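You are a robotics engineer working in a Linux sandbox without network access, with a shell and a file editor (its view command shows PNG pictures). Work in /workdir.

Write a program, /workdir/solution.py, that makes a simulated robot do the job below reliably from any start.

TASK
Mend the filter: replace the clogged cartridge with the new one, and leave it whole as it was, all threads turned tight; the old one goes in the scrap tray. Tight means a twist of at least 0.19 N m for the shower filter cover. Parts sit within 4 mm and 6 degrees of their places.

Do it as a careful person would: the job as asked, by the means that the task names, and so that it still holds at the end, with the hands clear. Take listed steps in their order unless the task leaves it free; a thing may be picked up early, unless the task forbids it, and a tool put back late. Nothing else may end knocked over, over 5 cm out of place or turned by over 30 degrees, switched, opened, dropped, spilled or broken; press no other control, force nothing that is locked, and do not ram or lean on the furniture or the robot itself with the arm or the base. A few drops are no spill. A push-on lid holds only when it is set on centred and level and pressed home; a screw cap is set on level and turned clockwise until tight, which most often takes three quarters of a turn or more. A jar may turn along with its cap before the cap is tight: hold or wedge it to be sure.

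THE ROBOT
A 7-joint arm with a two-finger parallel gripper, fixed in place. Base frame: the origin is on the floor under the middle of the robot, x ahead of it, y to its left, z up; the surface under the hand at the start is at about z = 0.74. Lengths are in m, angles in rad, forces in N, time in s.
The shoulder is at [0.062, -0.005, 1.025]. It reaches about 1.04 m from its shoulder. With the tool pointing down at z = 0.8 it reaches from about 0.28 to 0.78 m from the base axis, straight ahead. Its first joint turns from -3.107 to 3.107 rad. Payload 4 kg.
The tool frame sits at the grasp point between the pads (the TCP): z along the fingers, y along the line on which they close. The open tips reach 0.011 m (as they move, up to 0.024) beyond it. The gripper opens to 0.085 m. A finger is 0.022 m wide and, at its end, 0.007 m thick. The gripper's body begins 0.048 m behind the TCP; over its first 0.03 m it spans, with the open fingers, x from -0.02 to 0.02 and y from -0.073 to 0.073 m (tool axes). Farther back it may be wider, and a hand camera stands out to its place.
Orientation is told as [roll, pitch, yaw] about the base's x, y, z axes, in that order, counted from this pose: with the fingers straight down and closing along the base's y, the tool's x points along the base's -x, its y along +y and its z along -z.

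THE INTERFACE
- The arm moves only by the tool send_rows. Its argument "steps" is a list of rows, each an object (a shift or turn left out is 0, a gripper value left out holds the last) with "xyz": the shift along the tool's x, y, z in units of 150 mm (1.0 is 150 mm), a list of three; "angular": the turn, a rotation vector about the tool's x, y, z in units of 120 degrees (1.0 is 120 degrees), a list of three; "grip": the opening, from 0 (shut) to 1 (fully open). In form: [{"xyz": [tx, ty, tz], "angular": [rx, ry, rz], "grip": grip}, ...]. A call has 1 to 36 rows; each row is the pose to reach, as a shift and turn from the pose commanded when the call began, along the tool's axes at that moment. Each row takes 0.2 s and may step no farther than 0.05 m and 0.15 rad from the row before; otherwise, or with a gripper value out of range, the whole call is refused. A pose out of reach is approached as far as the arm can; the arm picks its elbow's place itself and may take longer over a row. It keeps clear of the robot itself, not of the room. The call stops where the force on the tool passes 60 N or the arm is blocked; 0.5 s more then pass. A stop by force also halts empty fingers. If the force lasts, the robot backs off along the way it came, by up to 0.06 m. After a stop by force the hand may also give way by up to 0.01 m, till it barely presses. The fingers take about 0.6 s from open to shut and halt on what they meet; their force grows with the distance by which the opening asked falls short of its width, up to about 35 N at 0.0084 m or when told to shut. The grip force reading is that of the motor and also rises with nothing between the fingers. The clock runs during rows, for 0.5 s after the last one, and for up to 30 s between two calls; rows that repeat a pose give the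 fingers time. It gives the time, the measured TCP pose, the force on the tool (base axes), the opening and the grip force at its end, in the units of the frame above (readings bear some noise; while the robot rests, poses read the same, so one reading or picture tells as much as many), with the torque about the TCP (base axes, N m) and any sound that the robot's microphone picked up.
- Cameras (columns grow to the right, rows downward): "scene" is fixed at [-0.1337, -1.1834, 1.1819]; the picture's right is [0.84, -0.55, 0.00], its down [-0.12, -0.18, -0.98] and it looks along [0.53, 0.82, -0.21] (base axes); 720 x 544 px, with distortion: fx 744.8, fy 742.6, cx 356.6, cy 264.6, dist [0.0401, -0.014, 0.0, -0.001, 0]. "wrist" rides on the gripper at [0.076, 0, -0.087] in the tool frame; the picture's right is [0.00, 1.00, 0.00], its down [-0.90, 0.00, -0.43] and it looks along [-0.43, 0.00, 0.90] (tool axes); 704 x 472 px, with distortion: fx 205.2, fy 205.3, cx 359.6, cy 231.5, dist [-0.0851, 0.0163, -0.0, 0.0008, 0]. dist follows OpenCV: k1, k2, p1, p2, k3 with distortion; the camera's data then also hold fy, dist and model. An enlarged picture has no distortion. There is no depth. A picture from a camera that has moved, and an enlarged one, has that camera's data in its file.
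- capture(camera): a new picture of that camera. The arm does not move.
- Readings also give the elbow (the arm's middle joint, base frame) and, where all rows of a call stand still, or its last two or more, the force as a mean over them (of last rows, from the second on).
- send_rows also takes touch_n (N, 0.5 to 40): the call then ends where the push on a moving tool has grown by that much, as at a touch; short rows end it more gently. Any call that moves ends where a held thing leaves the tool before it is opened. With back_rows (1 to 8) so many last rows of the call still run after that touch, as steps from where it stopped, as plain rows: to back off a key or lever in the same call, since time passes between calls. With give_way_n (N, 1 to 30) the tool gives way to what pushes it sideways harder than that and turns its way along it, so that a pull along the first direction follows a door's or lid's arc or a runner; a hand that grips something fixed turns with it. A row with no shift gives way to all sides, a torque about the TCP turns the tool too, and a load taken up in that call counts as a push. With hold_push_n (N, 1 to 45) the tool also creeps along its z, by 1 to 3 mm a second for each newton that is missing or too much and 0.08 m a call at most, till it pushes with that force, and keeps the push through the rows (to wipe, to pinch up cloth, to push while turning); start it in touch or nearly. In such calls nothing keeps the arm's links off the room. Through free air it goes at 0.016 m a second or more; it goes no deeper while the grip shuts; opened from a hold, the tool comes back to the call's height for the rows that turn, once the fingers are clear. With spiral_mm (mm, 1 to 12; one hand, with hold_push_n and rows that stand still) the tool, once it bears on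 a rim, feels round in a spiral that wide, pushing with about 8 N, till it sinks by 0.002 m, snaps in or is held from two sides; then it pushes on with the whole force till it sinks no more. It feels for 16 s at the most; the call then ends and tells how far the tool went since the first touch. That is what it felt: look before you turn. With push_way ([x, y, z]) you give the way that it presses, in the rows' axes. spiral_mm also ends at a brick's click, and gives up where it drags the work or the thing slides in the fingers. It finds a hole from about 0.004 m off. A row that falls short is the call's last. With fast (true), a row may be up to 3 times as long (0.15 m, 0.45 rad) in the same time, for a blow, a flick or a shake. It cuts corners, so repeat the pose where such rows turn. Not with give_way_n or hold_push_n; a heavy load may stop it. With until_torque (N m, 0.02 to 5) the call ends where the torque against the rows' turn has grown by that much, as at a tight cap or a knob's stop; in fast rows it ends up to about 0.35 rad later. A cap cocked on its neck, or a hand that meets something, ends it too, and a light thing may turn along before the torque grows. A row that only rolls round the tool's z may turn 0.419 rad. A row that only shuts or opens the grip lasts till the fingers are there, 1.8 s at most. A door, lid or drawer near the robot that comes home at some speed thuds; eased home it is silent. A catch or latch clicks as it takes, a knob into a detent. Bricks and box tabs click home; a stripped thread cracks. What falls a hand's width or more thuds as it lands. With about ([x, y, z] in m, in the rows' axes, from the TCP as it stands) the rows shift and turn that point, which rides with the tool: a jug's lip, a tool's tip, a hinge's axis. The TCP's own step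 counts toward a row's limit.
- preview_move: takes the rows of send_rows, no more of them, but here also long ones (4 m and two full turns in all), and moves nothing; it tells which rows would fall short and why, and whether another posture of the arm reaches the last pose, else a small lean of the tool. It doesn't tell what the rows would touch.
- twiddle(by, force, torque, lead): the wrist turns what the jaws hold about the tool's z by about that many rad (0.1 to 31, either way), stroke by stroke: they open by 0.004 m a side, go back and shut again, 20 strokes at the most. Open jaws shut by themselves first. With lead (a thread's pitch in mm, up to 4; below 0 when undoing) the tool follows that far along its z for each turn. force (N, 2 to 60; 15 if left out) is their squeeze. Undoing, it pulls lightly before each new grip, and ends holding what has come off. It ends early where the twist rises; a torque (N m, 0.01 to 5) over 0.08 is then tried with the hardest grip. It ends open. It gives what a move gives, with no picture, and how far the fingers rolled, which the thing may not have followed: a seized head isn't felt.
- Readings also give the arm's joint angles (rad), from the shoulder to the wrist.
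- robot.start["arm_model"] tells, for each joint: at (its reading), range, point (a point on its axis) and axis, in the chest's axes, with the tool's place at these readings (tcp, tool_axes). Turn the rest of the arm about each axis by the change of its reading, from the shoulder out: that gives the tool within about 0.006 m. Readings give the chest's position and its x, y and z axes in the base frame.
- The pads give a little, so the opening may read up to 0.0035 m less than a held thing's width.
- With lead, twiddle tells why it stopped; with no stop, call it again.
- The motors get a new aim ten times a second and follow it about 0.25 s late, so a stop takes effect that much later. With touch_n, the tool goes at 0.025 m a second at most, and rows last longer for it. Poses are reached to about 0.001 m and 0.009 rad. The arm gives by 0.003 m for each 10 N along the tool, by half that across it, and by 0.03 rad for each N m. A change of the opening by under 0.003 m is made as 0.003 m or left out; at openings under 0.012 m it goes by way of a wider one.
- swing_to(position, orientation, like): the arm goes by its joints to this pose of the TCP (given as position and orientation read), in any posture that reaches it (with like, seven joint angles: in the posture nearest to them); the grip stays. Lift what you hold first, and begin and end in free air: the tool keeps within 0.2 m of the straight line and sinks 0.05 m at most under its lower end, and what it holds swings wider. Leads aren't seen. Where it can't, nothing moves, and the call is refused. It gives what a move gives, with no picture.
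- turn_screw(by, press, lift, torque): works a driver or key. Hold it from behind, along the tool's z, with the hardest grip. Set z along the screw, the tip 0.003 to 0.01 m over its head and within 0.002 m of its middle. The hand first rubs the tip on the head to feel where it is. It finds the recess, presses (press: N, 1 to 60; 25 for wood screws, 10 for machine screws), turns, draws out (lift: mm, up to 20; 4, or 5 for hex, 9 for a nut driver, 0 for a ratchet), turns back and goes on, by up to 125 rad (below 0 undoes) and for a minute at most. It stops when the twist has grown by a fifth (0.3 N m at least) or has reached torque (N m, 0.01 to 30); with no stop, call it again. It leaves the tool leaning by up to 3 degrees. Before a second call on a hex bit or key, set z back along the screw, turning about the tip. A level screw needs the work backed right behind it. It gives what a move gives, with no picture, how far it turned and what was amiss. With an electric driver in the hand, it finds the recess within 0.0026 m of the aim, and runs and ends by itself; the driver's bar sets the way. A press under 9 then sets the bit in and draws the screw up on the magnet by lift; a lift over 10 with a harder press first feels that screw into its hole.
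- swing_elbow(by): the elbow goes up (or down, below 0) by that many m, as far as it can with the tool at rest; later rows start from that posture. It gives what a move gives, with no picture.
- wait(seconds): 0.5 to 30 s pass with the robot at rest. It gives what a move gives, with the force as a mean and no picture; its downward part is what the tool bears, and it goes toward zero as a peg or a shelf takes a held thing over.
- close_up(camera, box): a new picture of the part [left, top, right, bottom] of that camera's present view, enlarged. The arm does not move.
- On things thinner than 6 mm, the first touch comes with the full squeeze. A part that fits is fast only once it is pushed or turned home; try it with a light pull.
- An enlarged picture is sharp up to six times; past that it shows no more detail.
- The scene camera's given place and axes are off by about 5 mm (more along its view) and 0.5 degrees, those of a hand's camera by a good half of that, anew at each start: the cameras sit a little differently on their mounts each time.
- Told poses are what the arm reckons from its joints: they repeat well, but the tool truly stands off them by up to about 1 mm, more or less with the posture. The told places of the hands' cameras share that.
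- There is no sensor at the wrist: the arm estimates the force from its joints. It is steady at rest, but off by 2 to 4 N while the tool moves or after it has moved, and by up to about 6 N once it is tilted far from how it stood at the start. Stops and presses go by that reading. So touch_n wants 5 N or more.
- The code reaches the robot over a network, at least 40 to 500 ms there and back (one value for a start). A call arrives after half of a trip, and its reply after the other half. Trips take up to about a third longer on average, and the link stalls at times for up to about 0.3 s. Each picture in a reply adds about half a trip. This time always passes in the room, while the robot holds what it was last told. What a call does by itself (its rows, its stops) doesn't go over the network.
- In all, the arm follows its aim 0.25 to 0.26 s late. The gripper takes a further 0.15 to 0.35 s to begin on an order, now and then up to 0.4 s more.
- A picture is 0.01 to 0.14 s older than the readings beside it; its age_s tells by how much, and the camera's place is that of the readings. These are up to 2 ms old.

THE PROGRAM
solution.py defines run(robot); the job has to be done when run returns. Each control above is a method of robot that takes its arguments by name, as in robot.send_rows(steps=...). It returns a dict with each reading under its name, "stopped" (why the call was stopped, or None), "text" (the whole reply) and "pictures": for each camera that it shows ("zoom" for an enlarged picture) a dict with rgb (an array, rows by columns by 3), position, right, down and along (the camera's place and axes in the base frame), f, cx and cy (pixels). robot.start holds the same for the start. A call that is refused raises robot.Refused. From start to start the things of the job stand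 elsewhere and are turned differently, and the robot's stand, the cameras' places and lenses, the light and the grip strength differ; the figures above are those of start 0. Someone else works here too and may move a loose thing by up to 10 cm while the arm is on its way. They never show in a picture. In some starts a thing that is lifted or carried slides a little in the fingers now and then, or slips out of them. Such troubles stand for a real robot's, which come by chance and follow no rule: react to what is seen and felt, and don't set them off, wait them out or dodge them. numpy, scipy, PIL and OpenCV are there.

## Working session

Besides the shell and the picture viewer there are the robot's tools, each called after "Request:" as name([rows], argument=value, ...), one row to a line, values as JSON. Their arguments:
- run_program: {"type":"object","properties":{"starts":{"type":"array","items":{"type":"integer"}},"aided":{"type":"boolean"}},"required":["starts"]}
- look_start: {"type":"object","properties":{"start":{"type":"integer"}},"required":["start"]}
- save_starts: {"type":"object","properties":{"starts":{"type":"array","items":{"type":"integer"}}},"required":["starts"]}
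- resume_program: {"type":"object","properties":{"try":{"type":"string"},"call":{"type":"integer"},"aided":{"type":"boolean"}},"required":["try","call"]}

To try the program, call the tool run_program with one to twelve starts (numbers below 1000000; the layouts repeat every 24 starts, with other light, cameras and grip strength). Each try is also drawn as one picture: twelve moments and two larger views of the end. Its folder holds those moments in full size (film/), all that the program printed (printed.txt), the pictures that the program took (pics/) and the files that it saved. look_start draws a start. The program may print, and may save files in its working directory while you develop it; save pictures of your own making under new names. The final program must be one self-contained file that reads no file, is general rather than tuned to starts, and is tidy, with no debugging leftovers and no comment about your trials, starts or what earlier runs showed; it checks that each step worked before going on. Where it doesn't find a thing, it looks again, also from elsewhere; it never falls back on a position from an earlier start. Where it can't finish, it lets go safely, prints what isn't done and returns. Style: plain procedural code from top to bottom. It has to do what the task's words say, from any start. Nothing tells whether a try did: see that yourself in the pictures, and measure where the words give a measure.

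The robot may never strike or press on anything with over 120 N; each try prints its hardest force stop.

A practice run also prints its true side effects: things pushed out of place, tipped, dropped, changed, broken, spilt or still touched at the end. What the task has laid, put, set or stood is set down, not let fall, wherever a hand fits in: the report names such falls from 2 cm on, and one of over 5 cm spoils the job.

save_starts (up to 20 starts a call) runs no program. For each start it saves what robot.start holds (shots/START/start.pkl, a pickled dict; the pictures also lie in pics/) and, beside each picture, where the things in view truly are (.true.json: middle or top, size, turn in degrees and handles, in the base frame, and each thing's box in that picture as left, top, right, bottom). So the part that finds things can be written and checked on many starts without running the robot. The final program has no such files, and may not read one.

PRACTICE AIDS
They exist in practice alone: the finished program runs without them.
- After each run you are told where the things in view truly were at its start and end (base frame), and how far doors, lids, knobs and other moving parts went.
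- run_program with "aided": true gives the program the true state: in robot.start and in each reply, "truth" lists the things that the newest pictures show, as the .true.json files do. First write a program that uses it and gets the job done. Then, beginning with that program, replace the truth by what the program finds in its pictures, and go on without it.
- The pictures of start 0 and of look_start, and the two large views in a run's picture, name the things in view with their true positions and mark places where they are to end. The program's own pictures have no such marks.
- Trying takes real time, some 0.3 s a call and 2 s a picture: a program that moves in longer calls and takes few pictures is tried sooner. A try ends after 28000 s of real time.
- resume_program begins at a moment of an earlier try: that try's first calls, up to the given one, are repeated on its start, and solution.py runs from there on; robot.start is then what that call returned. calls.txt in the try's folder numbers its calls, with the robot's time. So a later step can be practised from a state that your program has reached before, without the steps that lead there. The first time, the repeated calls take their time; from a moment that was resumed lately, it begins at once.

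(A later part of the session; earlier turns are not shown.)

```bash
cd /workdir; cat src/p3.py src/p4.py
```

```text
# ---------------------------------------------------------------------------------------------
# Pictures, and matching the parts' outlines to them

def make_view(picture):
    return SimpleNamespace(eye=np.array(picture["position"]),
                           axes=np.array([picture["right"], picture["down"], picture["along"]]),
                           f=float(picture["f"]), cx=float(picture["cx"]), cy=float(picture["cy"]),
                           light=np.log(picture["rgb"].astype(np.float32) + 12), change=None, edges={})


def enlarge(box):
    height, width = world.lens["rgb"].shape[:2]
    box = np.clip(box, 0, [width, height, width, height]).astype(int).tolist()
    return make_view(arm.robot.close_up(camera="wrist", box=box)["pictures"]["zoom"])


def look_wide():
    x, y = world.lens["cx"], world.lens["cy"]
    return enlarge([x - 200, y - 200, x + 200, y + 68])


def look_at(point, half=0.055):
    """An enlarged picture that shows at least so far round the point."""
    pose, lens = measured(), world.lens
    ray = world.camera_axes @ ((point - pose[:3]) @ rotation(pose) - world.camera_eye)
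    flat = ray[:2] / ray[2]
    spread = flat @ flat
    middle = flat * (1 + lens["dist"][0] * spread + lens["dist"][1] * spread ** 2) * lens["f"] + (lens["cx"], lens["cy"])
    size = np.array([1.4, 1.0]) * half * lens["f"] / ray[2]
    return enlarge(np.r_[middle - size, middle + size])


def camera(view, mount=None):
    """The camera's place and axes, corrected for how it sits on its mount."""
    mount = world.mount if mount is None else mount
    return view.eye + mount[:3] @ view.axes, Rotation.from_rotvec(mount[3:]).as_matrix() @ view.axes


def pixels(view, x, y, z):
    """The columns and rows at which rays in the camera's axes show."""
    scale = view.f / np.maximum(z, 1e-3)
    return x * scale + view.cx, y * scale + view.cy


def project(view, points, mount=None):
    eye, axes = camera(view, mount)
    return np.array(pixels(view, *np.moveaxis((points - eye) @ axes.T, -1, 0)))


def in_picture(view, where):
    (column, row), (height, width) = where, view.light.shape[:2]
    return (column > 0) & (column < width - 1) & (row > 0) & (row < height - 1)


def sample(image, where):
    return cv2.remap(image, *(np.asarray(index, np.float32) for index in where), cv2.INTER_LINEAR)


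def tint(view, points):
    """Blue against red at a 2-D array of points; NaN where the picture does not show them."""
    where = project(view, points)
    image = cv2.GaussianBlur(view.light[..., 2] - view.light[..., 0], (0, 0), 1.5)
    return np.where(in_picture(view, where), sample(image, where), np.nan)


def changes(view, before):
    """The view with only those edges counting that a like view before did not show."""
    rows, columns = np.indices(view.light.shape[:2])
    eye, axes = camera(view)
    rays = np.dstack([(columns - view.cx) / view.f, (rows - view.cy) / view.f, 1 + 0 * rows]) @ axes
    ground = eye + rays * (BENCH - eye[2]) / rays[..., 2:]
    change = view.light - sample(before.light, project(before, ground))
    return SimpleNamespace(**{**vars(view), "change": change, "edges": {}})


def edges_of(image, blur):
    """The edges as vectors along their doubled direction, and their strength."""
    smooth = cv2.GaussianBlur(image, (0, 0), blur)
    gx, gy = (cv2.Sobel(smooth, -1, *way, scale=blur / 8) for way in ((1, 0), (0, 1)))
    field = np.dstack([(gx * gx - gy * gy).mean(2), (2 * gx * gy).mean(2)])
    return field, np.hypot(field[..., 0], field[..., 1])


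def edge_field(view, blur):
    """The view's edges at a blur given in pixels, each scaled by the strongest one near it."""
    blur = max(1.0, 2 ** (round(2 * math.log2(blur)) / 2))
    if blur not in view.edges:
        field, strength = edges_of(view.light, blur)
        scale = 1 / (cv2.dilate(strength, np.ones((2 * round(1.5 * blur) + 1,) * 2, np.uint8)) + 0.03 ** 2)
        if view.change is not None:
            scale *= np.minimum(edges_of(view.change, blur)[1] / (strength + 1e-9), 1)
        view.edges[blur] = field * scale[..., None]
    return view.edges[blur]


def outline(part, eyes, stride):
    """The part's edges as seen from eyes in its own frame: rays, tangents and how well (0 to 1) they show."""
    points, tangents, wall, face = part.rims[::stride].transpose(1, 0, 2)
    before_wall, before_face = (eyes @ normals.T - (points * normals).sum(1) for normals in (wall, face))
    frontal = np.clip(before_face / np.linalg.norm(eyes, axis=1, keepdims=True) / 0.4, 0, 1)
    pieces = [(points - eyes[:, None], tangents, np.maximum(before_wall > 0, frontal))]
    if part.wall:
        heights = np.arange(part.wall[1], part.wall[0], 0.001 * stride)[:, None] * UP
        aside = np.hypot(eyes[:, :1], eyes[:, 1:2]) + 1e-6
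        for side in (-1, 1):
            angle = np.arctan2(eyes[:, 1:2], eyes[:, :1]) + side * np.arccos(np.minimum(part.radius / aside, 1))
            rays = part.radius * np.dstack([np.cos(angle), np.sin(angle), 0 * angle]) - eyes[:, None] + heights
            pieces.append((rays, 0 * heights + UP, np.broadcast_to(aside > 1.5 * part.radius, rays.shape[:2])))
    if part.shoulder:
        points, tangents, out, _ = rim(part.radius, part.wall[0])[::stride].transpose(1, 0, 2)
        to_eye = eyes[:, None] - (points - part.shoulder * out)
        across, above = np.einsum("npk,pk->np", to_eye, out), to_eye[..., 2]
        slope = np.arctan2(above, across) - np.arccos(np.minimum(part.shoulder / np.hypot(across, above), 1))
        normals = np.cos(slope)[..., None] * out + np.sin(slope)[..., None] * UP
        pieces.append((part.shoulder * normals - to_eye, tangents, (slope > 0) & (slope < 0.6)))
    rays, tangents, shown = zip(*pieces)
    return [np.concatenate(piece, axis, dtype=np.float32) for piece, axis in ((rays, 1), (tangents, 0), (shown, 1))]


def match(part, views, tops, turns, blur):
    """How well (up to 1) the pictures' edges agree with the part at each of these places."""
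    turns = np.broadcast_to(turns, (len(tops), 3, 3))
    if len(tops) > 300:
        return np.concatenate([match(part, views, tops[i:i + 300], turns[i:i + 300], blur)
                               for i in range(0, len(tops), 300)])
    total, count = 0, 0
    for view in views:
        eye, axes = camera(view)
        rays, tangents, shown = outline(part, ((eye - tops)[:, None] @ turns)[:, 0], math.ceil(blur / 0.0004))
        to_camera = (axes @ turns).astype(np.float32)
        x, y, z = (to_camera @ rays.transpose(0, 2, 1)).transpose(1, 0, 2)
        along_x, along_y, along_z = (to_camera @ tangents.T).transpose(1, 0, 2)
        where = pixels(view, x, y, z)
        field = sample(edge_field(view, blur * view.f / np.linalg.norm(tops.mean(0) - eye)), where)
        u, v = along_y * z - along_z * y, along_z * x - along_x * z
        size = u * u + v * v + 1e-30
        agreement = (field[..., 0] * (u * u - v * v) + field[..., 1] * 2 * u * v) / size
        lengths = shown * np.sqrt(size / (x * x + y * y + z * z))
        shares = lengths * in_picture(view, where) / lengths.sum(1, keepdims=True)
        total += (agreement * shares).sum(1)
        count += shares.sum(1)
    return total / np.maximum(count, min(len(views), 1.5))


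def shifts(*ways):
    return [np.r_[way, 0, 0, 0] for way in ways]


def swivels(*axes):
    return [np.r_[0, 0, 0, axis] for axis in axes]


def refine(part, views, place, freedoms, step=0.001):
    """Climb to the best match, with ever finer steps in the given freedoms."""
    top, turn = place.top, place.turn
    if len(part.spins) > 1:
        freedoms = freedoms + swivels(turn[:, 2])
    moves = np.array(list(itertools.product((0, -1, 1), repeat=len(freedoms))))
    moves = moves[np.abs(moves).sum(1) <= 3] @ np.array(freedoms)
    for _ in range(50):
        tops = top + moves[:, :3] * step
        turns = Rotation.from_rotvec(moves[:, 3:] * step / max(part.radius, 0.025)).as_matrix() @ turn
        scores = match(part, views, tops, turns, max(0.75 * step, 0.0004))
        best = scores.argmax()
        top, turn = tops[best], turns[best]
        if best == 0:
            step /= 2
            if step < 0.0001:
                break
    return Place(top, turn, scores[best])


def ranked(places):
    return sorted(places, key=lambda place: -place.score)


def best_of(places):
    return ranked(places)[0]


def locate(part, views, guess, half=0.016):
    """The best place near the guess, at its height and with its tilt."""
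    tops = square(guess.top, half, 0.002)
    starts = []
    for turn in (guess.turn @ spin(degrees) for degrees in part.spins):
        scores = match(part, views, tops, turn, 0.0015)
        starts.append(Place(tops[scores.argmax()], turn, scores.max()))
    return best_of(refine(part, views, start, shifts(*UPRIGHT[:2])) for start in starts)


def right_colour(part, views, place):
    ring = place.top + rim(0.6 * part.radius, -0.003)[:, 0] @ place.turn.T
    tints = np.concatenate([tint(view, ring[None])[0] for view in views])
    tints = tints[np.isfinite(tints)]
    return len(tints) > 0 and part.coolness[0] < np.percentile(tints, 70) - world.wood_tint < part.coolness[1]


def is_shown(part, views, place):
    return place.score > part.least and right_colour(part, views, place)


def is_vacant(part, place):
    """Whether the place is beside or above every other thing whose place is known."""
    for name, other in world.places.items():
        thing = PARTS[name]
        if thing is not part and TRAY.name not in (name, part.name) and name not in world.strayed:
            beside = apart(middle_of(part, place), middle_of(thing, other)) > 0.75 * (part.radius + thing.radius)
            if not beside and place.top[2] < other.top[2] + 0.006:
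                return False
    return True


def scan(part, views, spots, height, turns):
    """The best separate places for the part's top, over these spots at that height and with these turns."""
    tops = np.c_[spots[:, :2], np.full(len(spots), height)]
    scores = np.array([match(part, views, tops, turn, 0.002) for turn in turns])
    places = []
    while len(places) < 8 and scores.max() > 0:
        turn, spot = np.unravel_index(scores.argmax(), scores.shape)
        places.append(refine(part, views, Place(tops[spot], turns[turn]), shifts(*UPRIGHT[:2]) + swivels(UP), 0.002))
        scores[:, apart(tops, tops[spot]) < 0.02] = 0
    return ranked(place for place in places if right_colour(part, views, place) and is_vacant(part, place))


# ---------------------------------------------------------------------------------------------
# The map of the bench, and planning poses and ways on it

def cells_of(points):
    cells = np.clip(np.rint((points - MAP_CORNER) / CELL), 0, np.array(MAP_SHAPE) - 1).astype(int)
    return cells[..., 0], cells[..., 1], cells[..., 2]


def footprint(part, place):
    """The cells that the part covers, and how high it stands."""
    points = place.top + part.rims[:, 0] @ place.turn.T
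    i, j, _ = cells_of(points)
    covered = np.zeros(MAP_SHAPE[:2], np.uint8)
    cv2.fillConvexPoly(covered, cv2.convexHull(np.c_[j, i].astype(np.int32)), 1)
    return covered, points[:, 2].max()


def widen(image, cells):
    return cv2.dilate(image, cv2.getStructuringElement(cv2.MORPH_ELLIPSE, (2 * cells + 1,) * 2))


def map_bench(views):
    """Find the bench's front edge, the wall, and what stands on the bench besides the parts.

    Where no picture shows wood, something stands. It is taken to rise as steeply as the leaflet.
    """
    centre = world.places[HOUSING.name].top
    xs, near = GROUND[:, 0, 0], np.abs(GROUND[0, :, 1] - centre[1] - 0.1) < 0.3
    tints = np.array([tint(view, GROUND) for view in views])
    wood = (tints - world.wood_tint < 0.22).any(0)
    steps = [np.abs(np.gradient(sample(view.light.mean(2), project(view, GROUND)), axis=0)) for view in views]
    steps = np.where(np.isfinite(tints), steps, 0).sum(0) / np.maximum(np.isfinite(tints).sum(0), 1)
    world.front = xs[(np.percentile(steps[:, near], 30, axis=1) * (np.abs(centre[0] - xs - 0.18) < 0.12)).argmax()]
    world.wall = xs[wood[:, near].mean(1) > 0.15].max() + CELL

    block = apart(GROUND, centre) < 0.057
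    known = sum(widen(footprint(PARTS[name], place)[0], 3) for name, place in world.places.items()) > 0
    taken = ~(wood | known | block) & (GROUND[..., 0] > world.front + 0.02)
    taken = cv2.morphologyEx(taken.astype(np.uint8), cv2.MORPH_OPEN, np.ones((3, 3), np.uint8))
    depth = np.zeros(taken.shape, np.float32)
    for i in range(1, len(xs)):
        depth[i] = taken[i] * (depth[i - 1] + CELL)
    depth = taken * cv2.dilate(depth, np.ones((1, 13), np.uint8))
    world.fixtures = np.where(taken, BENCH + np.minimum(1.6 * depth, 0.28), block * (BENCH + 0.027)).astype(np.float32)
    world.fixtures[xs > world.wall] = 3.0


def height_map(without=None):
    """How high things stand over each cell; zero where the bench is bare."""
    heights = world.fixtures.copy()
    for name, place in world.places.items():
        if PARTS[name] is not without:
            covered, height = footprint(PARTS[name], place)
            if name == TRAY.name:
                covered -= cv2.erode(covered, np.ones((5, 5), np.uint8))
            heights = np.maximum(heights, covered * np.float32(height))
    return heights


def gap_map(without=None):
    """For each point of the space over the bench, the gap to the nearest thing, in cells."""
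    heights, levels = height_map(without), BENCH + CELL * np.arange(MAP_SHAPE[2])
    gaps = np.zeros(MAP_SHAPE, np.uint8)
    for cells in range(len(CROWDING) - 1):
        gaps += levels > widen(heights, cells)[..., None] + cells * CELL
    return gaps


def hand_points(opening):
    """Points in the tool frame that fill the hand, box by box."""
    half = opening / 2
    fingers = [((-0.011, 0.011), (half, half + 0.009), (0.005, 0.021)),
               ((-0.013, 0.013), (half, half + 0.016), (-0.02, 0.005)),
               ((-0.018, 0.018), (half, min(half + 0.033, 0.073)), (-0.048, -0.02)),
               ((-0.02, 0.02), (0.025, 0.073), (-0.09, -0.048))]
    boxes = fingers + [(x, (-y[1], -y[0]), z) for x, y, z in fingers] + [
        ((0.04, 0.099), (-0.02, 0.02), (-0.122, -0.083)),
        ((-0.056, -0.02), (-0.018, 0.018), (-0.128, -0.083)),
        ((0.03, 0.078), (-0.046, 0.046), (-0.175, -0.135)),
        ((-0.038, 0.038), (-0.038, 0.038), (-0.26, -0.1)),
        ((-0.05, 0.05), (-0.05, 0.05), (-0.36, -0.26))]
    return np.array([list(itertools.product(*(np.linspace(*span, 3) for span in box))) for box in boxes])


def stretch(poses):
    """By how much the wrist would be too far from the shoulder, or too near to it."""
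    wrists = poses[:, :3] - HAND_LENGTH * rotation(poses)[:, :, 2]
    spans = np.linalg.norm(wrists - SHOULDER, axis=1)
    return np.maximum(ARM_SPAN[0] - spans, spans - ARM_SPAN[1])


def awkwardness(poses, opening, gaps):
    """The cost of each pose: for nearness to things, a stretched arm, and a leaning or twisted wrist."""
    axes, hand = rotation(poses), hand_points(opening)
    points = (poses[:, None, :3] + hand.reshape(-1, 3) @ axes.transpose(0, 2, 1)).reshape(-1, *hand.shape)
    crowding = CROWDING[gaps[cells_of(points)].min(2)].sum(1)
    scraping = np.maximum(BENCH + 0.001 - points[..., 2].min((1, 2)), 0) / 0.0003
    stretching = (np.maximum(stretch(poses + np.r_[0.1 * UP, 0, 0, 0]) + 0.015, 0) / 0.006) ** 2
    leaning = np.arccos(np.clip(-axes[:, 2, 2], -1, 1))
    twist = np.abs(poses[:, 5] - bearing(poses) + np.pi)
    twisting = 0.4 * np.abs(poses[:, 5] - EASY_YAW) + 20 * np.maximum(twist - 2.9, 0)
    costs = crowding + scraping + stretching + 2 * leaning + 2 * leaning ** 3 + twisting
    return np.where(points[..., 0].max((1, 2)) < world.wall - CELL, costs, np.inf)


def cheapest(poses, costs):
    """The index of the cheapest pose that the arm can reach."""
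    for index in np.argsort(costs)[:25]:
        if np.isfinite(costs[index]) and reachable(poses[index]):
            return index
    raise Setback("the arm cannot reach there")


def tool_axes(lean):
    """The tool's axes at every yaw, with the jaws level and the fingers leaning by that angle."""
    return rotation(np.array([(0, 0, 0, 0, lean, yaw) for yaw in np.radians(range(0, 360, 15))]))


def set_down_options(hold, targets, gaps):
    """Poses that stand the held part upright on targets (x, y, z, cost); their costs and targets."""
    axes = tool_axes(hold.lean)
    targets = np.repeat(targets, len(axes), 0)
    axes = np.tile(axes, (len(targets) // len(axes), 1, 1))
    poses = poses_of(targets[:, :3] - axes @ hold.offset, axes)
    return poses, awkwardness(poses, hold.width + 0.018, gaps) + targets[:, 3], targets[:, :3]


def plan_grip(part, place, targets):
    """A pose to take the part in, chosen so that it can be stood on one of the targets if at all."""
    axis, gaps = place.turn[:, 2], gap_map(without=part)
    turn = Rotation.from_euler("yz", [math.radians(tilt_of(place.turn)), math.atan2(axis[1], axis[0])]).as_matrix()
    widest, (depth, width) = (150, part.grips[-1]) if is_toppled(place) else (20, part.grips[0])
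    poses, costs, holds = [], [], []
    for lean in np.radians(range(-widest, widest + 1, 5)):
        offset = PINCH * UP + depth * tool_axes(lean)[0, 2]
        hold, axes = Hold(part, offset, lean, width), turn @ tool_axes(lean)
        onward = set_down_options(hold, targets, gaps)[1].min() if abs(lean) < MOST_LEAN else 14
        poses.append(poses_of(place.top - axes @ offset, axes))
        costs.append(awkwardness(poses[-1], width + 0.018, gaps) + onward)
        holds += [hold] * len(axes)
    poses = np.concatenate(poses)
    best = cheapest(poses, np.concatenate(costs))
    return poses[best], holds[best]


def parking_spots(part):
    """Free spots near the filter, away from the bench's edge and from the other parts' ways."""
    centre = world.places[HOUSING.name].top
    spots = square(np.r_[centre[:2], BENCH + part.height], 0.3, 0.015)
    bare = (height_map(without=part) == 0) & (GROUND[..., 0] > world.front)
    gap = cv2.distanceTransform(bare.astype(np.uint8), cv2.DIST_L2, 5)[cells_of(spots)[:2]] * CELL - part.radius
    costs = apart(spots, centre) / 0.04 + (np.maximum(0.055 - gap, 0) / 0.01) ** 2
    costs += (np.maximum(world.front + 0.11 - spots[:, 0], 0) / 0.02) ** 2
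    costs += (np.maximum(apart(spots, SHOULDER) - 0.68, 0) / 0.01) ** 2
    for spot in world.blocked_spots:
        costs += 100 * (apart(spots, spot) < 0.07)
    for name, place in world.places.items():
        if name != part.name and apart(place.top, centre) > 0.05:
            lane = apart(spots[:, None], np.linspace(centre, place.top, 30)).min(1)
            costs += (np.maximum(part.radius + 0.045 - lane, 0) / 0.02) ** 2
    return np.c_[spots, costs][np.argsort(costs)[:40]]


def ramped(needs):
    """The least values that meet these needs and change gently from one to the next."""
    steps = np.arange(len(needs))
    return (needs - 0.012 * np.abs(steps[:, None] - steps)).max(1)


def way_to(goal, bend, points, heights):
    """A path to the goal, bent aside, kept off the wall and raised over the heights; and its cost."""
    path = np.vstack([arm.aim, subdivide(corners(goal, bend), 0.008, 0.06)])
    around = points @ rotation(path).transpose(0, 2, 1)
    path[:, 0] -= ramped((path[:, 0] + around[..., 0].max(1) - world.wall + 0.012).clip(0))
    where = path[:, None, :3] + around
    path[:, 2] = ramped(path[:, 2] + (heights[cells_of(where)[:2]] - where[..., 2]).max(1).clip(0))
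    length = np.linalg.norm(np.diff(path[:, :3], axis=0), axis=1).sum()
    return path, length + 10 * stretch(path).clip(0).sum()


def travel(goal):
    """Go up, then over or round what is in the way, to the goal or as near over it as is clear."""
    points = hand_points(arm.reading["width"]).reshape(-1, 3)
    step, turn, floor = 0.04, 0.13, TRAVEL_HEIGHT
    if arm.hold:
        body = arm.hold.offset + body_points(arm.hold.part) @ tool_axes(arm.hold.lean)[0]
        points, step, turn, floor = np.vstack([points, body]), 0.02, 0.08, BENCH + arm.hold.part.clearance
    heights = np.maximum(widen(height_map(), 2) + 0.014, floor)
    for _ in range(3):
        path, _ = min((way_to(goal, bend, points, heights) for bend in square(0, 0.1, 0.05)), key=lambda way: way[1])
        if path[0, 2] > arm.aim[2] + 0.001:
            move(at_height(arm.aim, path[0, 2]), step / 2)
        if follow(path, step, turn) or np.abs(arm.aim - path[-1]).max() < 0.02:
            return
        if arm.reading["stopped"]:
            break
    raise Setback("the arm does not get through")


def take_easy_posture():
    """Go high over the bench, into a posture that leaves the wrist room to turn either way."""
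    pose = np.array([0.5, 0.0, SURVEY_HEIGHT, 0.0, 0.0, EASY_YAW])
    if world.fixtures is not None:
        follow(at_height(arm.aim, max(arm.aim[2], BENCH + 0.25)), 0.02)
        with suppress(Setback):
            travel(pose)
    with suppress(arm.robot.Refused):
        arm.reading = arm.robot.swing_to(position=pose[:3].tolist(), orientation=pose[3:].tolist(), like=EASY_JOINTS)
    arm.aim = poses_of(measured()[:3], rotation(measured()))
```

```bash
cd /workdir; cat src/p5.py src/p6.py
```

```text
# ---------------------------------------------------------------------------------------------
# Finding things

def wide_views(x, ys):
    """Pictures from high above these spots, or as near to them as the arm reaches."""
    views = []
    for y in ys:
        spot = np.array([x, y]) - SHOULDER[:2]
        spot = SHOULDER[:2] + spot * min(1.0, 0.605 / np.linalg.norm(spot))
        pose = np.r_[spot, SURVEY_HEIGHT, 0.0, 0.0, EASY_YAW]
        if world.fixtures is None:
            move(pose)
        else:
            travel(pose)
        views.append(look_wide())
    return views


def sweep():
    """Pictures from high above, along the whole bench."""
    return wide_views(world.sweep_line, (0.26, 0.07, -0.12, -0.31))


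def bench_spots(centre=(0.64, 0.05), half=0.5):
    """Spots round the centre where a part could stand and be reached."""
    spots = square(np.r_[centre[:2], BENCH], half, 0.004)
    spots = spots[(spots[:, 0] > world.front) & (apart(spots, SHOULDER) < 0.9)]
    if world.fixtures is not None:
        spots = spots[world.fixtures[cells_of(spots)[:2]] < BENCH + 0.04]
    return spots


def scan_upright(part, views, spots, height=None):
    return scan(part, views, spots, height or BENCH + part.height, [spin(degrees) for degrees in part.spins[::2]])


def hover_view(point, back, half, yaw=None):
    """A picture of the point from near above, with the fingers held back from it by that much."""
    axes = np.concatenate([tool_axes(lean) for lean in np.radians([0, -15, 15, -30, 30])])
    poses = poses_of(point + 0.07 * UP - back * axes[:, :, 0] * (1, 1, 0), axes)
    costs = awkwardness(poses, arm.reading["width"], gap_map())
    if yaw is not None:
        costs += 4 * np.abs((poses[:, 5] - yaw + np.pi) % (2 * np.pi) - np.pi)
    travel(poses[cheapest(poses, costs)])
    return look_at(point - 0.01 * UP, half)


def close_views(part, guess):
    """Pictures of the guessed place from above and aslant; or from either end, if the part has toppled."""
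    if is_toppled(guess):
        heading = math.atan2(guess.turn[1, 2], guess.turn[0, 2])
        return [hover_view(middle_of(part, guess), 0.0, part.radius + 0.045, heading + way) for way in (0, np.pi)]
    return [hover_view(guess.top + part.crest * UP, back, part.radius + 0.03) for back in (CAMERA_OFFSET, 0.0)]


def right_way_round(part, views, place):
    """A lying cartridge looks the same from either end, but for its spigot."""
    def evidence(end):
        tops = end.top + 0.0007 * np.array(list(itertools.product(range(-2, 3), repeat=3)))
        return sum(match(SPIGOT, [view], tops, end.turn, 0.0005).max() - SPIGOT.least
                   for view in views if (view.eye - end.top) @ end.turn[:, 2] > 0)

    return max(place, Place(place.top - part.height * place.turn[:, 2], place.turn * (1, -1, -1), place.score), key=evidence)


def fit(part, views, guess):
    """The part's place near the guess, taken as level unless the pictures clearly say otherwise; or None."""
    level = locate(part, views, guess)
    level = refine(part, views, level, shifts(*UPRIGHT))
    free = best_of(refine(part, views, level, shifts(*UPRIGHT) + swivels(*level.turn.T[:2]), step) for step in (0.001, 0.003))
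    place = free if free.score > 1.25 * level.score or tilt_of(level.turn) > 1 else level
    if part in (OLD, NEW) and is_toppled(place):
        place = right_way_round(part, views, place)
    sunken = place.top[2] + (part.rims[:, 0] @ place.turn[2]).min() < BENCH - 0.006
    return place if is_shown(part, views, place) and is_vacant(part, place) and not sunken else None


def guesses(part):
    """The likeliest places of a part that may stand or lie anywhere on the bench or on the filter."""
    set_fingers(FULL_OPENING)
    views, spots, centre = sweep(), bench_spots(), world.places[HOUSING.name].top
    spots = spots[(apart(spots, centre) < 0.035) == (part is HOUSING)]
    places = scan_upright(part, views, spots)
    news = [changes(view, before) for view, before in zip(views, world.first_views)]
    for tilt, height in part.toppled:
        places += scan(part, news, spots[::2], BENCH + height, tilted([tilt], 15))
    if part.grips:
        spots = square(centre, 0.04, 0.004)
        scans = [scan(part, views, spots, part.seat + rise, tilted([0, 15, 30], 45)) for rise in np.arange(6) * 0.009]
        places += ranked(itertools.chain(*scans))[:2]
    return ranked(places)[:6]


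def search(part):
    """Look the whole bench over for the part, and check each likely place from near by."""
    hidden = PAD if part is COVER else HOUSING
    for guess in guesses(part):
        with suppress(Setback):
            views = close_views(part, guess)
            place = fit(part, views, guess)
            bare = is_shown(hidden, views, locate(hidden, views, world.places[hidden.name], 0.002))
            if place and not (bare and on_filter(place)):
                return place
    raise Setback(f"the {part.name} is not to be seen")


def find(part):
    """The part's exact place: where it was, or else wherever a search finds it."""
    last = world.places[part.name]
    place = None if part.name in world.strayed else fit(part, close_views(part, last), last)
    world.places[part.name] = place or search(part)
    world.strayed.discard(part.name)
    return world.places[part.name]


def calibrate():
    """Work out how the camera sits on its mount, from views of the closed cover at its known height."""
    top = world.places[COVER.name].top
    stands = [(CAMERA_OFFSET, -90), (0.0, -150), (0.0, -90), (0.0, -30)]
    views = [hover_view(top, back, 0.06, math.radians(yaw)) for back, yaw in stands]

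    def sighting(view, half, depths):
        """Where one picture alone puts the top, in the camera's axes."""
        eye, axes = camera(view)
        starts = [locate(COVER, [view], Place(top + depth * unit(top - eye)), half) for depth in depths]
        return axes @ (best_of(refine(COVER, [view], start, shifts(*UPRIGHT)) for start in starts).top - eye)

    def misfit(values, sightings):
        errors = [values[:3] / (0.003, 0.003, 0.006), values[3:6] / 0.005]
        for view, seen in zip(views, sightings):
            eye, axes = camera(view, values[:6])
            error = axes @ (np.r_[values[6:], CLOSED_HEIGHT] - eye) - seen
            errors.append((error - 0.6 * (error @ unit(seen)) * unit(seen)) / 0.0003)
        return np.concatenate(errors)

    for half, depths in ((0.016, np.linspace(-0.01, 0.01, 5)), (0.004, [0]), (0.002, [0])):
        sightings = [sighting(view, half, depths) for view in views]
        values = least_squares(misfit, np.r_[world.mount, top[:2]], loss="soft_l1", x_scale=0.001, args=[sightings]).x
        world.mount, top = values[:6], np.r_[values[6:], CLOSED_HEIGHT]
    place = locate(COVER, views, Place(top), 0.002)
    if place.score < 1.5 * COVER.least:
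        world.mount = np.zeros(6)
        raise Setback("the views of the cover do not agree")
    world.places[COVER.name] = place
    return place


def survey():
    """Find the closed filter, the new cartridge and the tray, and map the bench."""
    take_easy_posture()
    world.places, world.fixtures, world.front = {}, None, 0.4
    set_fingers(FULL_OPENING)
    world.sweep_line = next(world.sweep_lines)
    world.first_views = views = sweep()
    middle = square(np.array([0.64, 0.0, BENCH]), 0.12, 0.01)[None]
    world.wood_tint = np.nanpercentile([tint(view, middle * (1, 3, 1)) for view in views], 30)
    for part, height in ((COVER, CLOSED_HEIGHT), (NEW, None), (TRAY, None)):
        places = scan_upright(part, views, bench_spots(), height)
        if not places or places[0].score < part.least:
            raise Setback(f"the {part.name} is not to be seen")
        world.places[part.name] = places[0]
    world.places[HOUSING.name] = Place(np.r_[world.places[COVER.name].top[:2], BENCH + HOUSING.height])
    map_bench(views)
    axis = calibrate().top[:2]
    for part, height in ((HOUSING, BENCH + HOUSING.height), (OLD, OLD.seat), (PAD, PAD.seat)):
        world.places[part.name] = Place(np.r_[axis, height])


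def look_round():
    """Follow the loose things on the bench, as someone may have moved them."""
    centre = world.places[HOUSING.name].top
    views = wide_views(0.58, (centre[1] + 0.16, centre[1] - 0.2))
    for part in (TRAY, NEW, COVER, PAD, OLD):
        last = world.places[part.name]
        if tilt_of(last.turn) > 10:
            world.strayed.add(part.name)
        if part is not OLD and part.name not in world.strayed and not on_filter(last):
            here = locate(part, views, last, 0.006)
            places = scan_upright(part, views, bench_spots(last.top, 0.11))
            if places and places[0].score > max(part.least, 1.5 * here.score):
                world.places[part.name] = places[0]


def on_filter(place):
    return apart(place.top, world.places[HOUSING.name].top) < 0.045 and place.top[2] > BENCH + 0.04


def is_seated(part, place):
    centred = apart(place.top, world.places[HOUSING.name].top) < 0.004
    return centred and abs(place.top[2] - part.seat) < 0.0025 and tilt_of(place.turn) < 5


# ---------------------------------------------------------------------------------------------
# Taking and setting down

def close_on(part, width):
    set_fingers(0.0)
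    if abs(arm.reading["width"] - width) > 0.005:
        raise Setback(f"the fingers did not close on the {part.name}")


def reach_down(pose):
    """Bring the open fingers down to the pose, for the last stretch in their own plane."""
    side = rotation(pose)[:, 1]
    entry = pose + np.r_[0.045 * unit(UP - side[2] * side), 0, 0, 0]
    travel(entry)
    settle(at_height(entry, arm.aim[2]))
    if not follow([entry, pose], 0.004, touch_n=10) and measured()[2] > pose[2] + 0.003:
        raise Setback("the open fingers met something")


def take(part, place, targets):
    """Grip the part at its place, after a last look that it is still there."""
    pose, hold = plan_grip(part, place, targets)
    set_fingers(hold.width + 0.018)
    travel(pose)
    focus = middle_of(part, place) if is_toppled(place) else place.top
    seen = locate(part, [look_at(focus, part.radius + 0.03)], place, 0.002)
    if seen.score < 0.7 * part.least or apart(seen.top, place.top) > 0.004:
        if apart(find(part).top, place.top) > 0.004:
            raise Setback(f"the {part.name} has moved")
    reach_down(pose)
    close_on(part, hold.width)
    arm.hold = hold._replace(width=arm.reading["width"])
    del world.places[part.name]
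    bias = (gauge_hold().top - place.top) @ rotation(pose)[:, 0]
    arm.hold = arm.hold._replace(bias=np.clip(bias, -0.002, 0.002))


def held_place():
    return Place(held_top(), rotation(measured()) @ tool_axes(arm.hold.lean)[0].T)


def held_from_side():
    return abs(arm.hold.lean) > math.radians(40)


def gauge_hold():
    """See how the part sits between the fingers, as it may have slid or swung. It takes a view of its top."""
    part, pose, expected = arm.hold.part, measured(), held_place()
    if held_from_side():
        return expected
    axes = rotation(pose)
    pinch = pose[:3] + PINCH * axes[:, 2]
    views = [look_at(expected.top - 0.3 * part.height * expected.turn[:, 2])]
    slides = square(0, 0.02, 0.002) @ axes.T[[0, 2, 1]]
    shifted = []
    for swing in Rotation.from_rotvec(np.outer(np.radians(range(-30, 31, 5)), axes[:, 1])).as_matrix():
        tops = pinch + swing @ (expected.top - pinch) + slides
        scores = match(part, views, tops, swing @ expected.turn, 0.0015)
        shifted.append(Place(tops[scores.argmax()], swing @ expected.turn, scores.max()))
    freedoms = shifts(*axes.T) + swivels(axes[:, 1])
    same, other = (best_of(refine(part, views, start._replace(turn=start.turn @ spin(degrees)), freedoms)
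                           for degrees in part.spins) for start in (expected, best_of(shifted)))
    place = other if other.score > 1.2 * same.score else same
    if place.score > part.least:
        up = place.turn[:, 2] @ axes
        offset = (place.top - pose[:3]) @ axes - (arm.hold.bias, 0, 0)
        arm.hold = arm.hold._replace(offset=offset, lean=math.atan2(up[0], -up[2]))
    return place


def lift():
    travel(arm.aim)
    gauge_hold()


def carry(targets):
    """Bring the held part upright over the best of the targets; that target."""
    poses, costs, tops = set_down_options(arm.hold, targets, gap_map())
    best = cheapest(poses, costs)
    travel(poses[best])
    return tops[best]


def lower_upright(top, yaw, force):
    """Line the held part up over its target and lower it till it bears. If that is too soon, lift it again."""
    gauge_hold()
    pose = np.r_[0, 0, 0, 0, arm.hold.lean, yaw]
    pose[:3] = top - rotation(pose) @ arm.hold.offset
    settle(at_height(pose, max(arm.aim[2], pose[2] + 0.012)))
    if arm.aim[2] > pose[2] + 0.045 and not lower(pose[2] + 0.036, force):
        settle(at_height(pose, pose[2] + 0.036))
    doubt = 0.02 if held_from_side() else 0.004
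    if not lower(pose[2] - doubt - 0.002 - force / 1500, force):
        raise Setback(f"nothing bears the {arm.hold.part.name}")
    if measured()[2] < pose[2] + doubt:
        return True
    move(at_height(arm.aim, measured()[2] + 0.012), 0.004)
    return False


def set_down(top):
    if not any(lower_upright(top, arm.aim[5], 8) for _ in range(2)):
        world.blocked_spots.append(top)
        raise Setback(f"something is in the way of the {arm.hold.part.name}")
    release()


def put_in_seat(top):
    """Lower the held part into its seat. Where it catches, try again a little turned and aside."""
    yaw = arm.aim[5]
    for x, y, turn, force in ((0, 0, 0, 8), (0, 0, 8, 8), (1, 1, -8, 12), (-1, -1, 4, 12), (1, -1, -4, 12),
                              (-1, 1, 12, 12), (0, 0, -12, 24)):
        if lower_upright(top + 0.0008 * np.array([x, y, 0]), yaw + math.radians(turn), force):
            return
    raise Setback(f"the {arm.hold.part.name} does not go into its seat")


def release():
    world.places[arm.hold.part.name] = held_place()
    width, arm.hold = arm.hold.width, None
    set_fingers(width + 0.018)
    travel(arm.aim)


def lay_down():
    """Lay the held part on its side on a free spot, so that a new grip can stand it up."""
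    part, lean = arm.hold.part, arm.hold.lean
    tilt, height = part.toppled[0]
    spots = np.repeat(parking_spots(part), len(tool_axes(0)), 0)
    axes = np.resize(tool_axes(lean - math.copysign(math.radians(tilt), lean)), (len(spots), 3, 3))
    ups = axes @ tool_axes(lean)[0, 2]
    tops = (spots[:, :3] + ups * part.height / 2) * (1, 1, 0) + (BENCH + height) * UP
    poses = poses_of(tops - axes @ arm.hold.offset, axes)
    regrips, gaps = poses + np.r_[0, 0, 0, 0, math.copysign(MOST_LEAN - 0.2, lean) - lean, 0], gap_map()
    costs = spots[:, 3] + awkwardness(poses, FULL_OPENING, gaps) + awkwardness(regrips, FULL_OPENING, gaps)
    pose = poses[cheapest(poses, costs)]
    travel(pose)
    if not lower(pose[2] - 0.03, 8):
        raise Setback(f"nothing bears the {part.name}")
    release()
    world.strayed.add(part.name)


def park():
    """Lift the held part and stand it on a free spot, or lay it there if the hold allows no more."""
    lift()
    if abs(arm.hold.lean) > MOST_LEAN + 0.05 and arm.hold.part.toppled:
        lay_down()
    else:
        set_down(carry(parking_spots(arm.hold.part)))


def find_standing(part):
    """Find the part, and stand it up first if it has toppled."""
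    for _ in range(4):
        place = find(part)
        if not is_toppled(place):
            return place
        take(part, place, parking_spots(part))
        park()
    raise Setback(f"the {part.name} does not stay upright")


def pry_pad():
    """Peel the gripped pad off its spigot, pressing on its edge so that the cartridge stays down."""
    move(at_height(arm.aim, arm.aim[2] - 0.007), 0.002)
    start = arm.aim
    side = rotation(start)[:, 1]
    pivot = held_top() * (1, 1, 0) - PAD.radius * side + (OLD.seat - 0.007) * UP
    path = []
    for angle in np.radians([5, 10, 15, 20]):
        roll = Rotation.from_rotvec(angle * np.cross(side, UP)).as_matrix()
        position = pivot + roll @ (start[:3] - pivot) + min(0.017 * angle, 0.003) * side
        path.append(poses_of(position, roll @ rotation(start)))
    move(path, 0.02, 0.02)
    move(at_height(arm.aim, arm.aim[2] + 0.018), 0.003)
    move(at_height(start, start[2] + 0.037), 0.01, 0.07)
```

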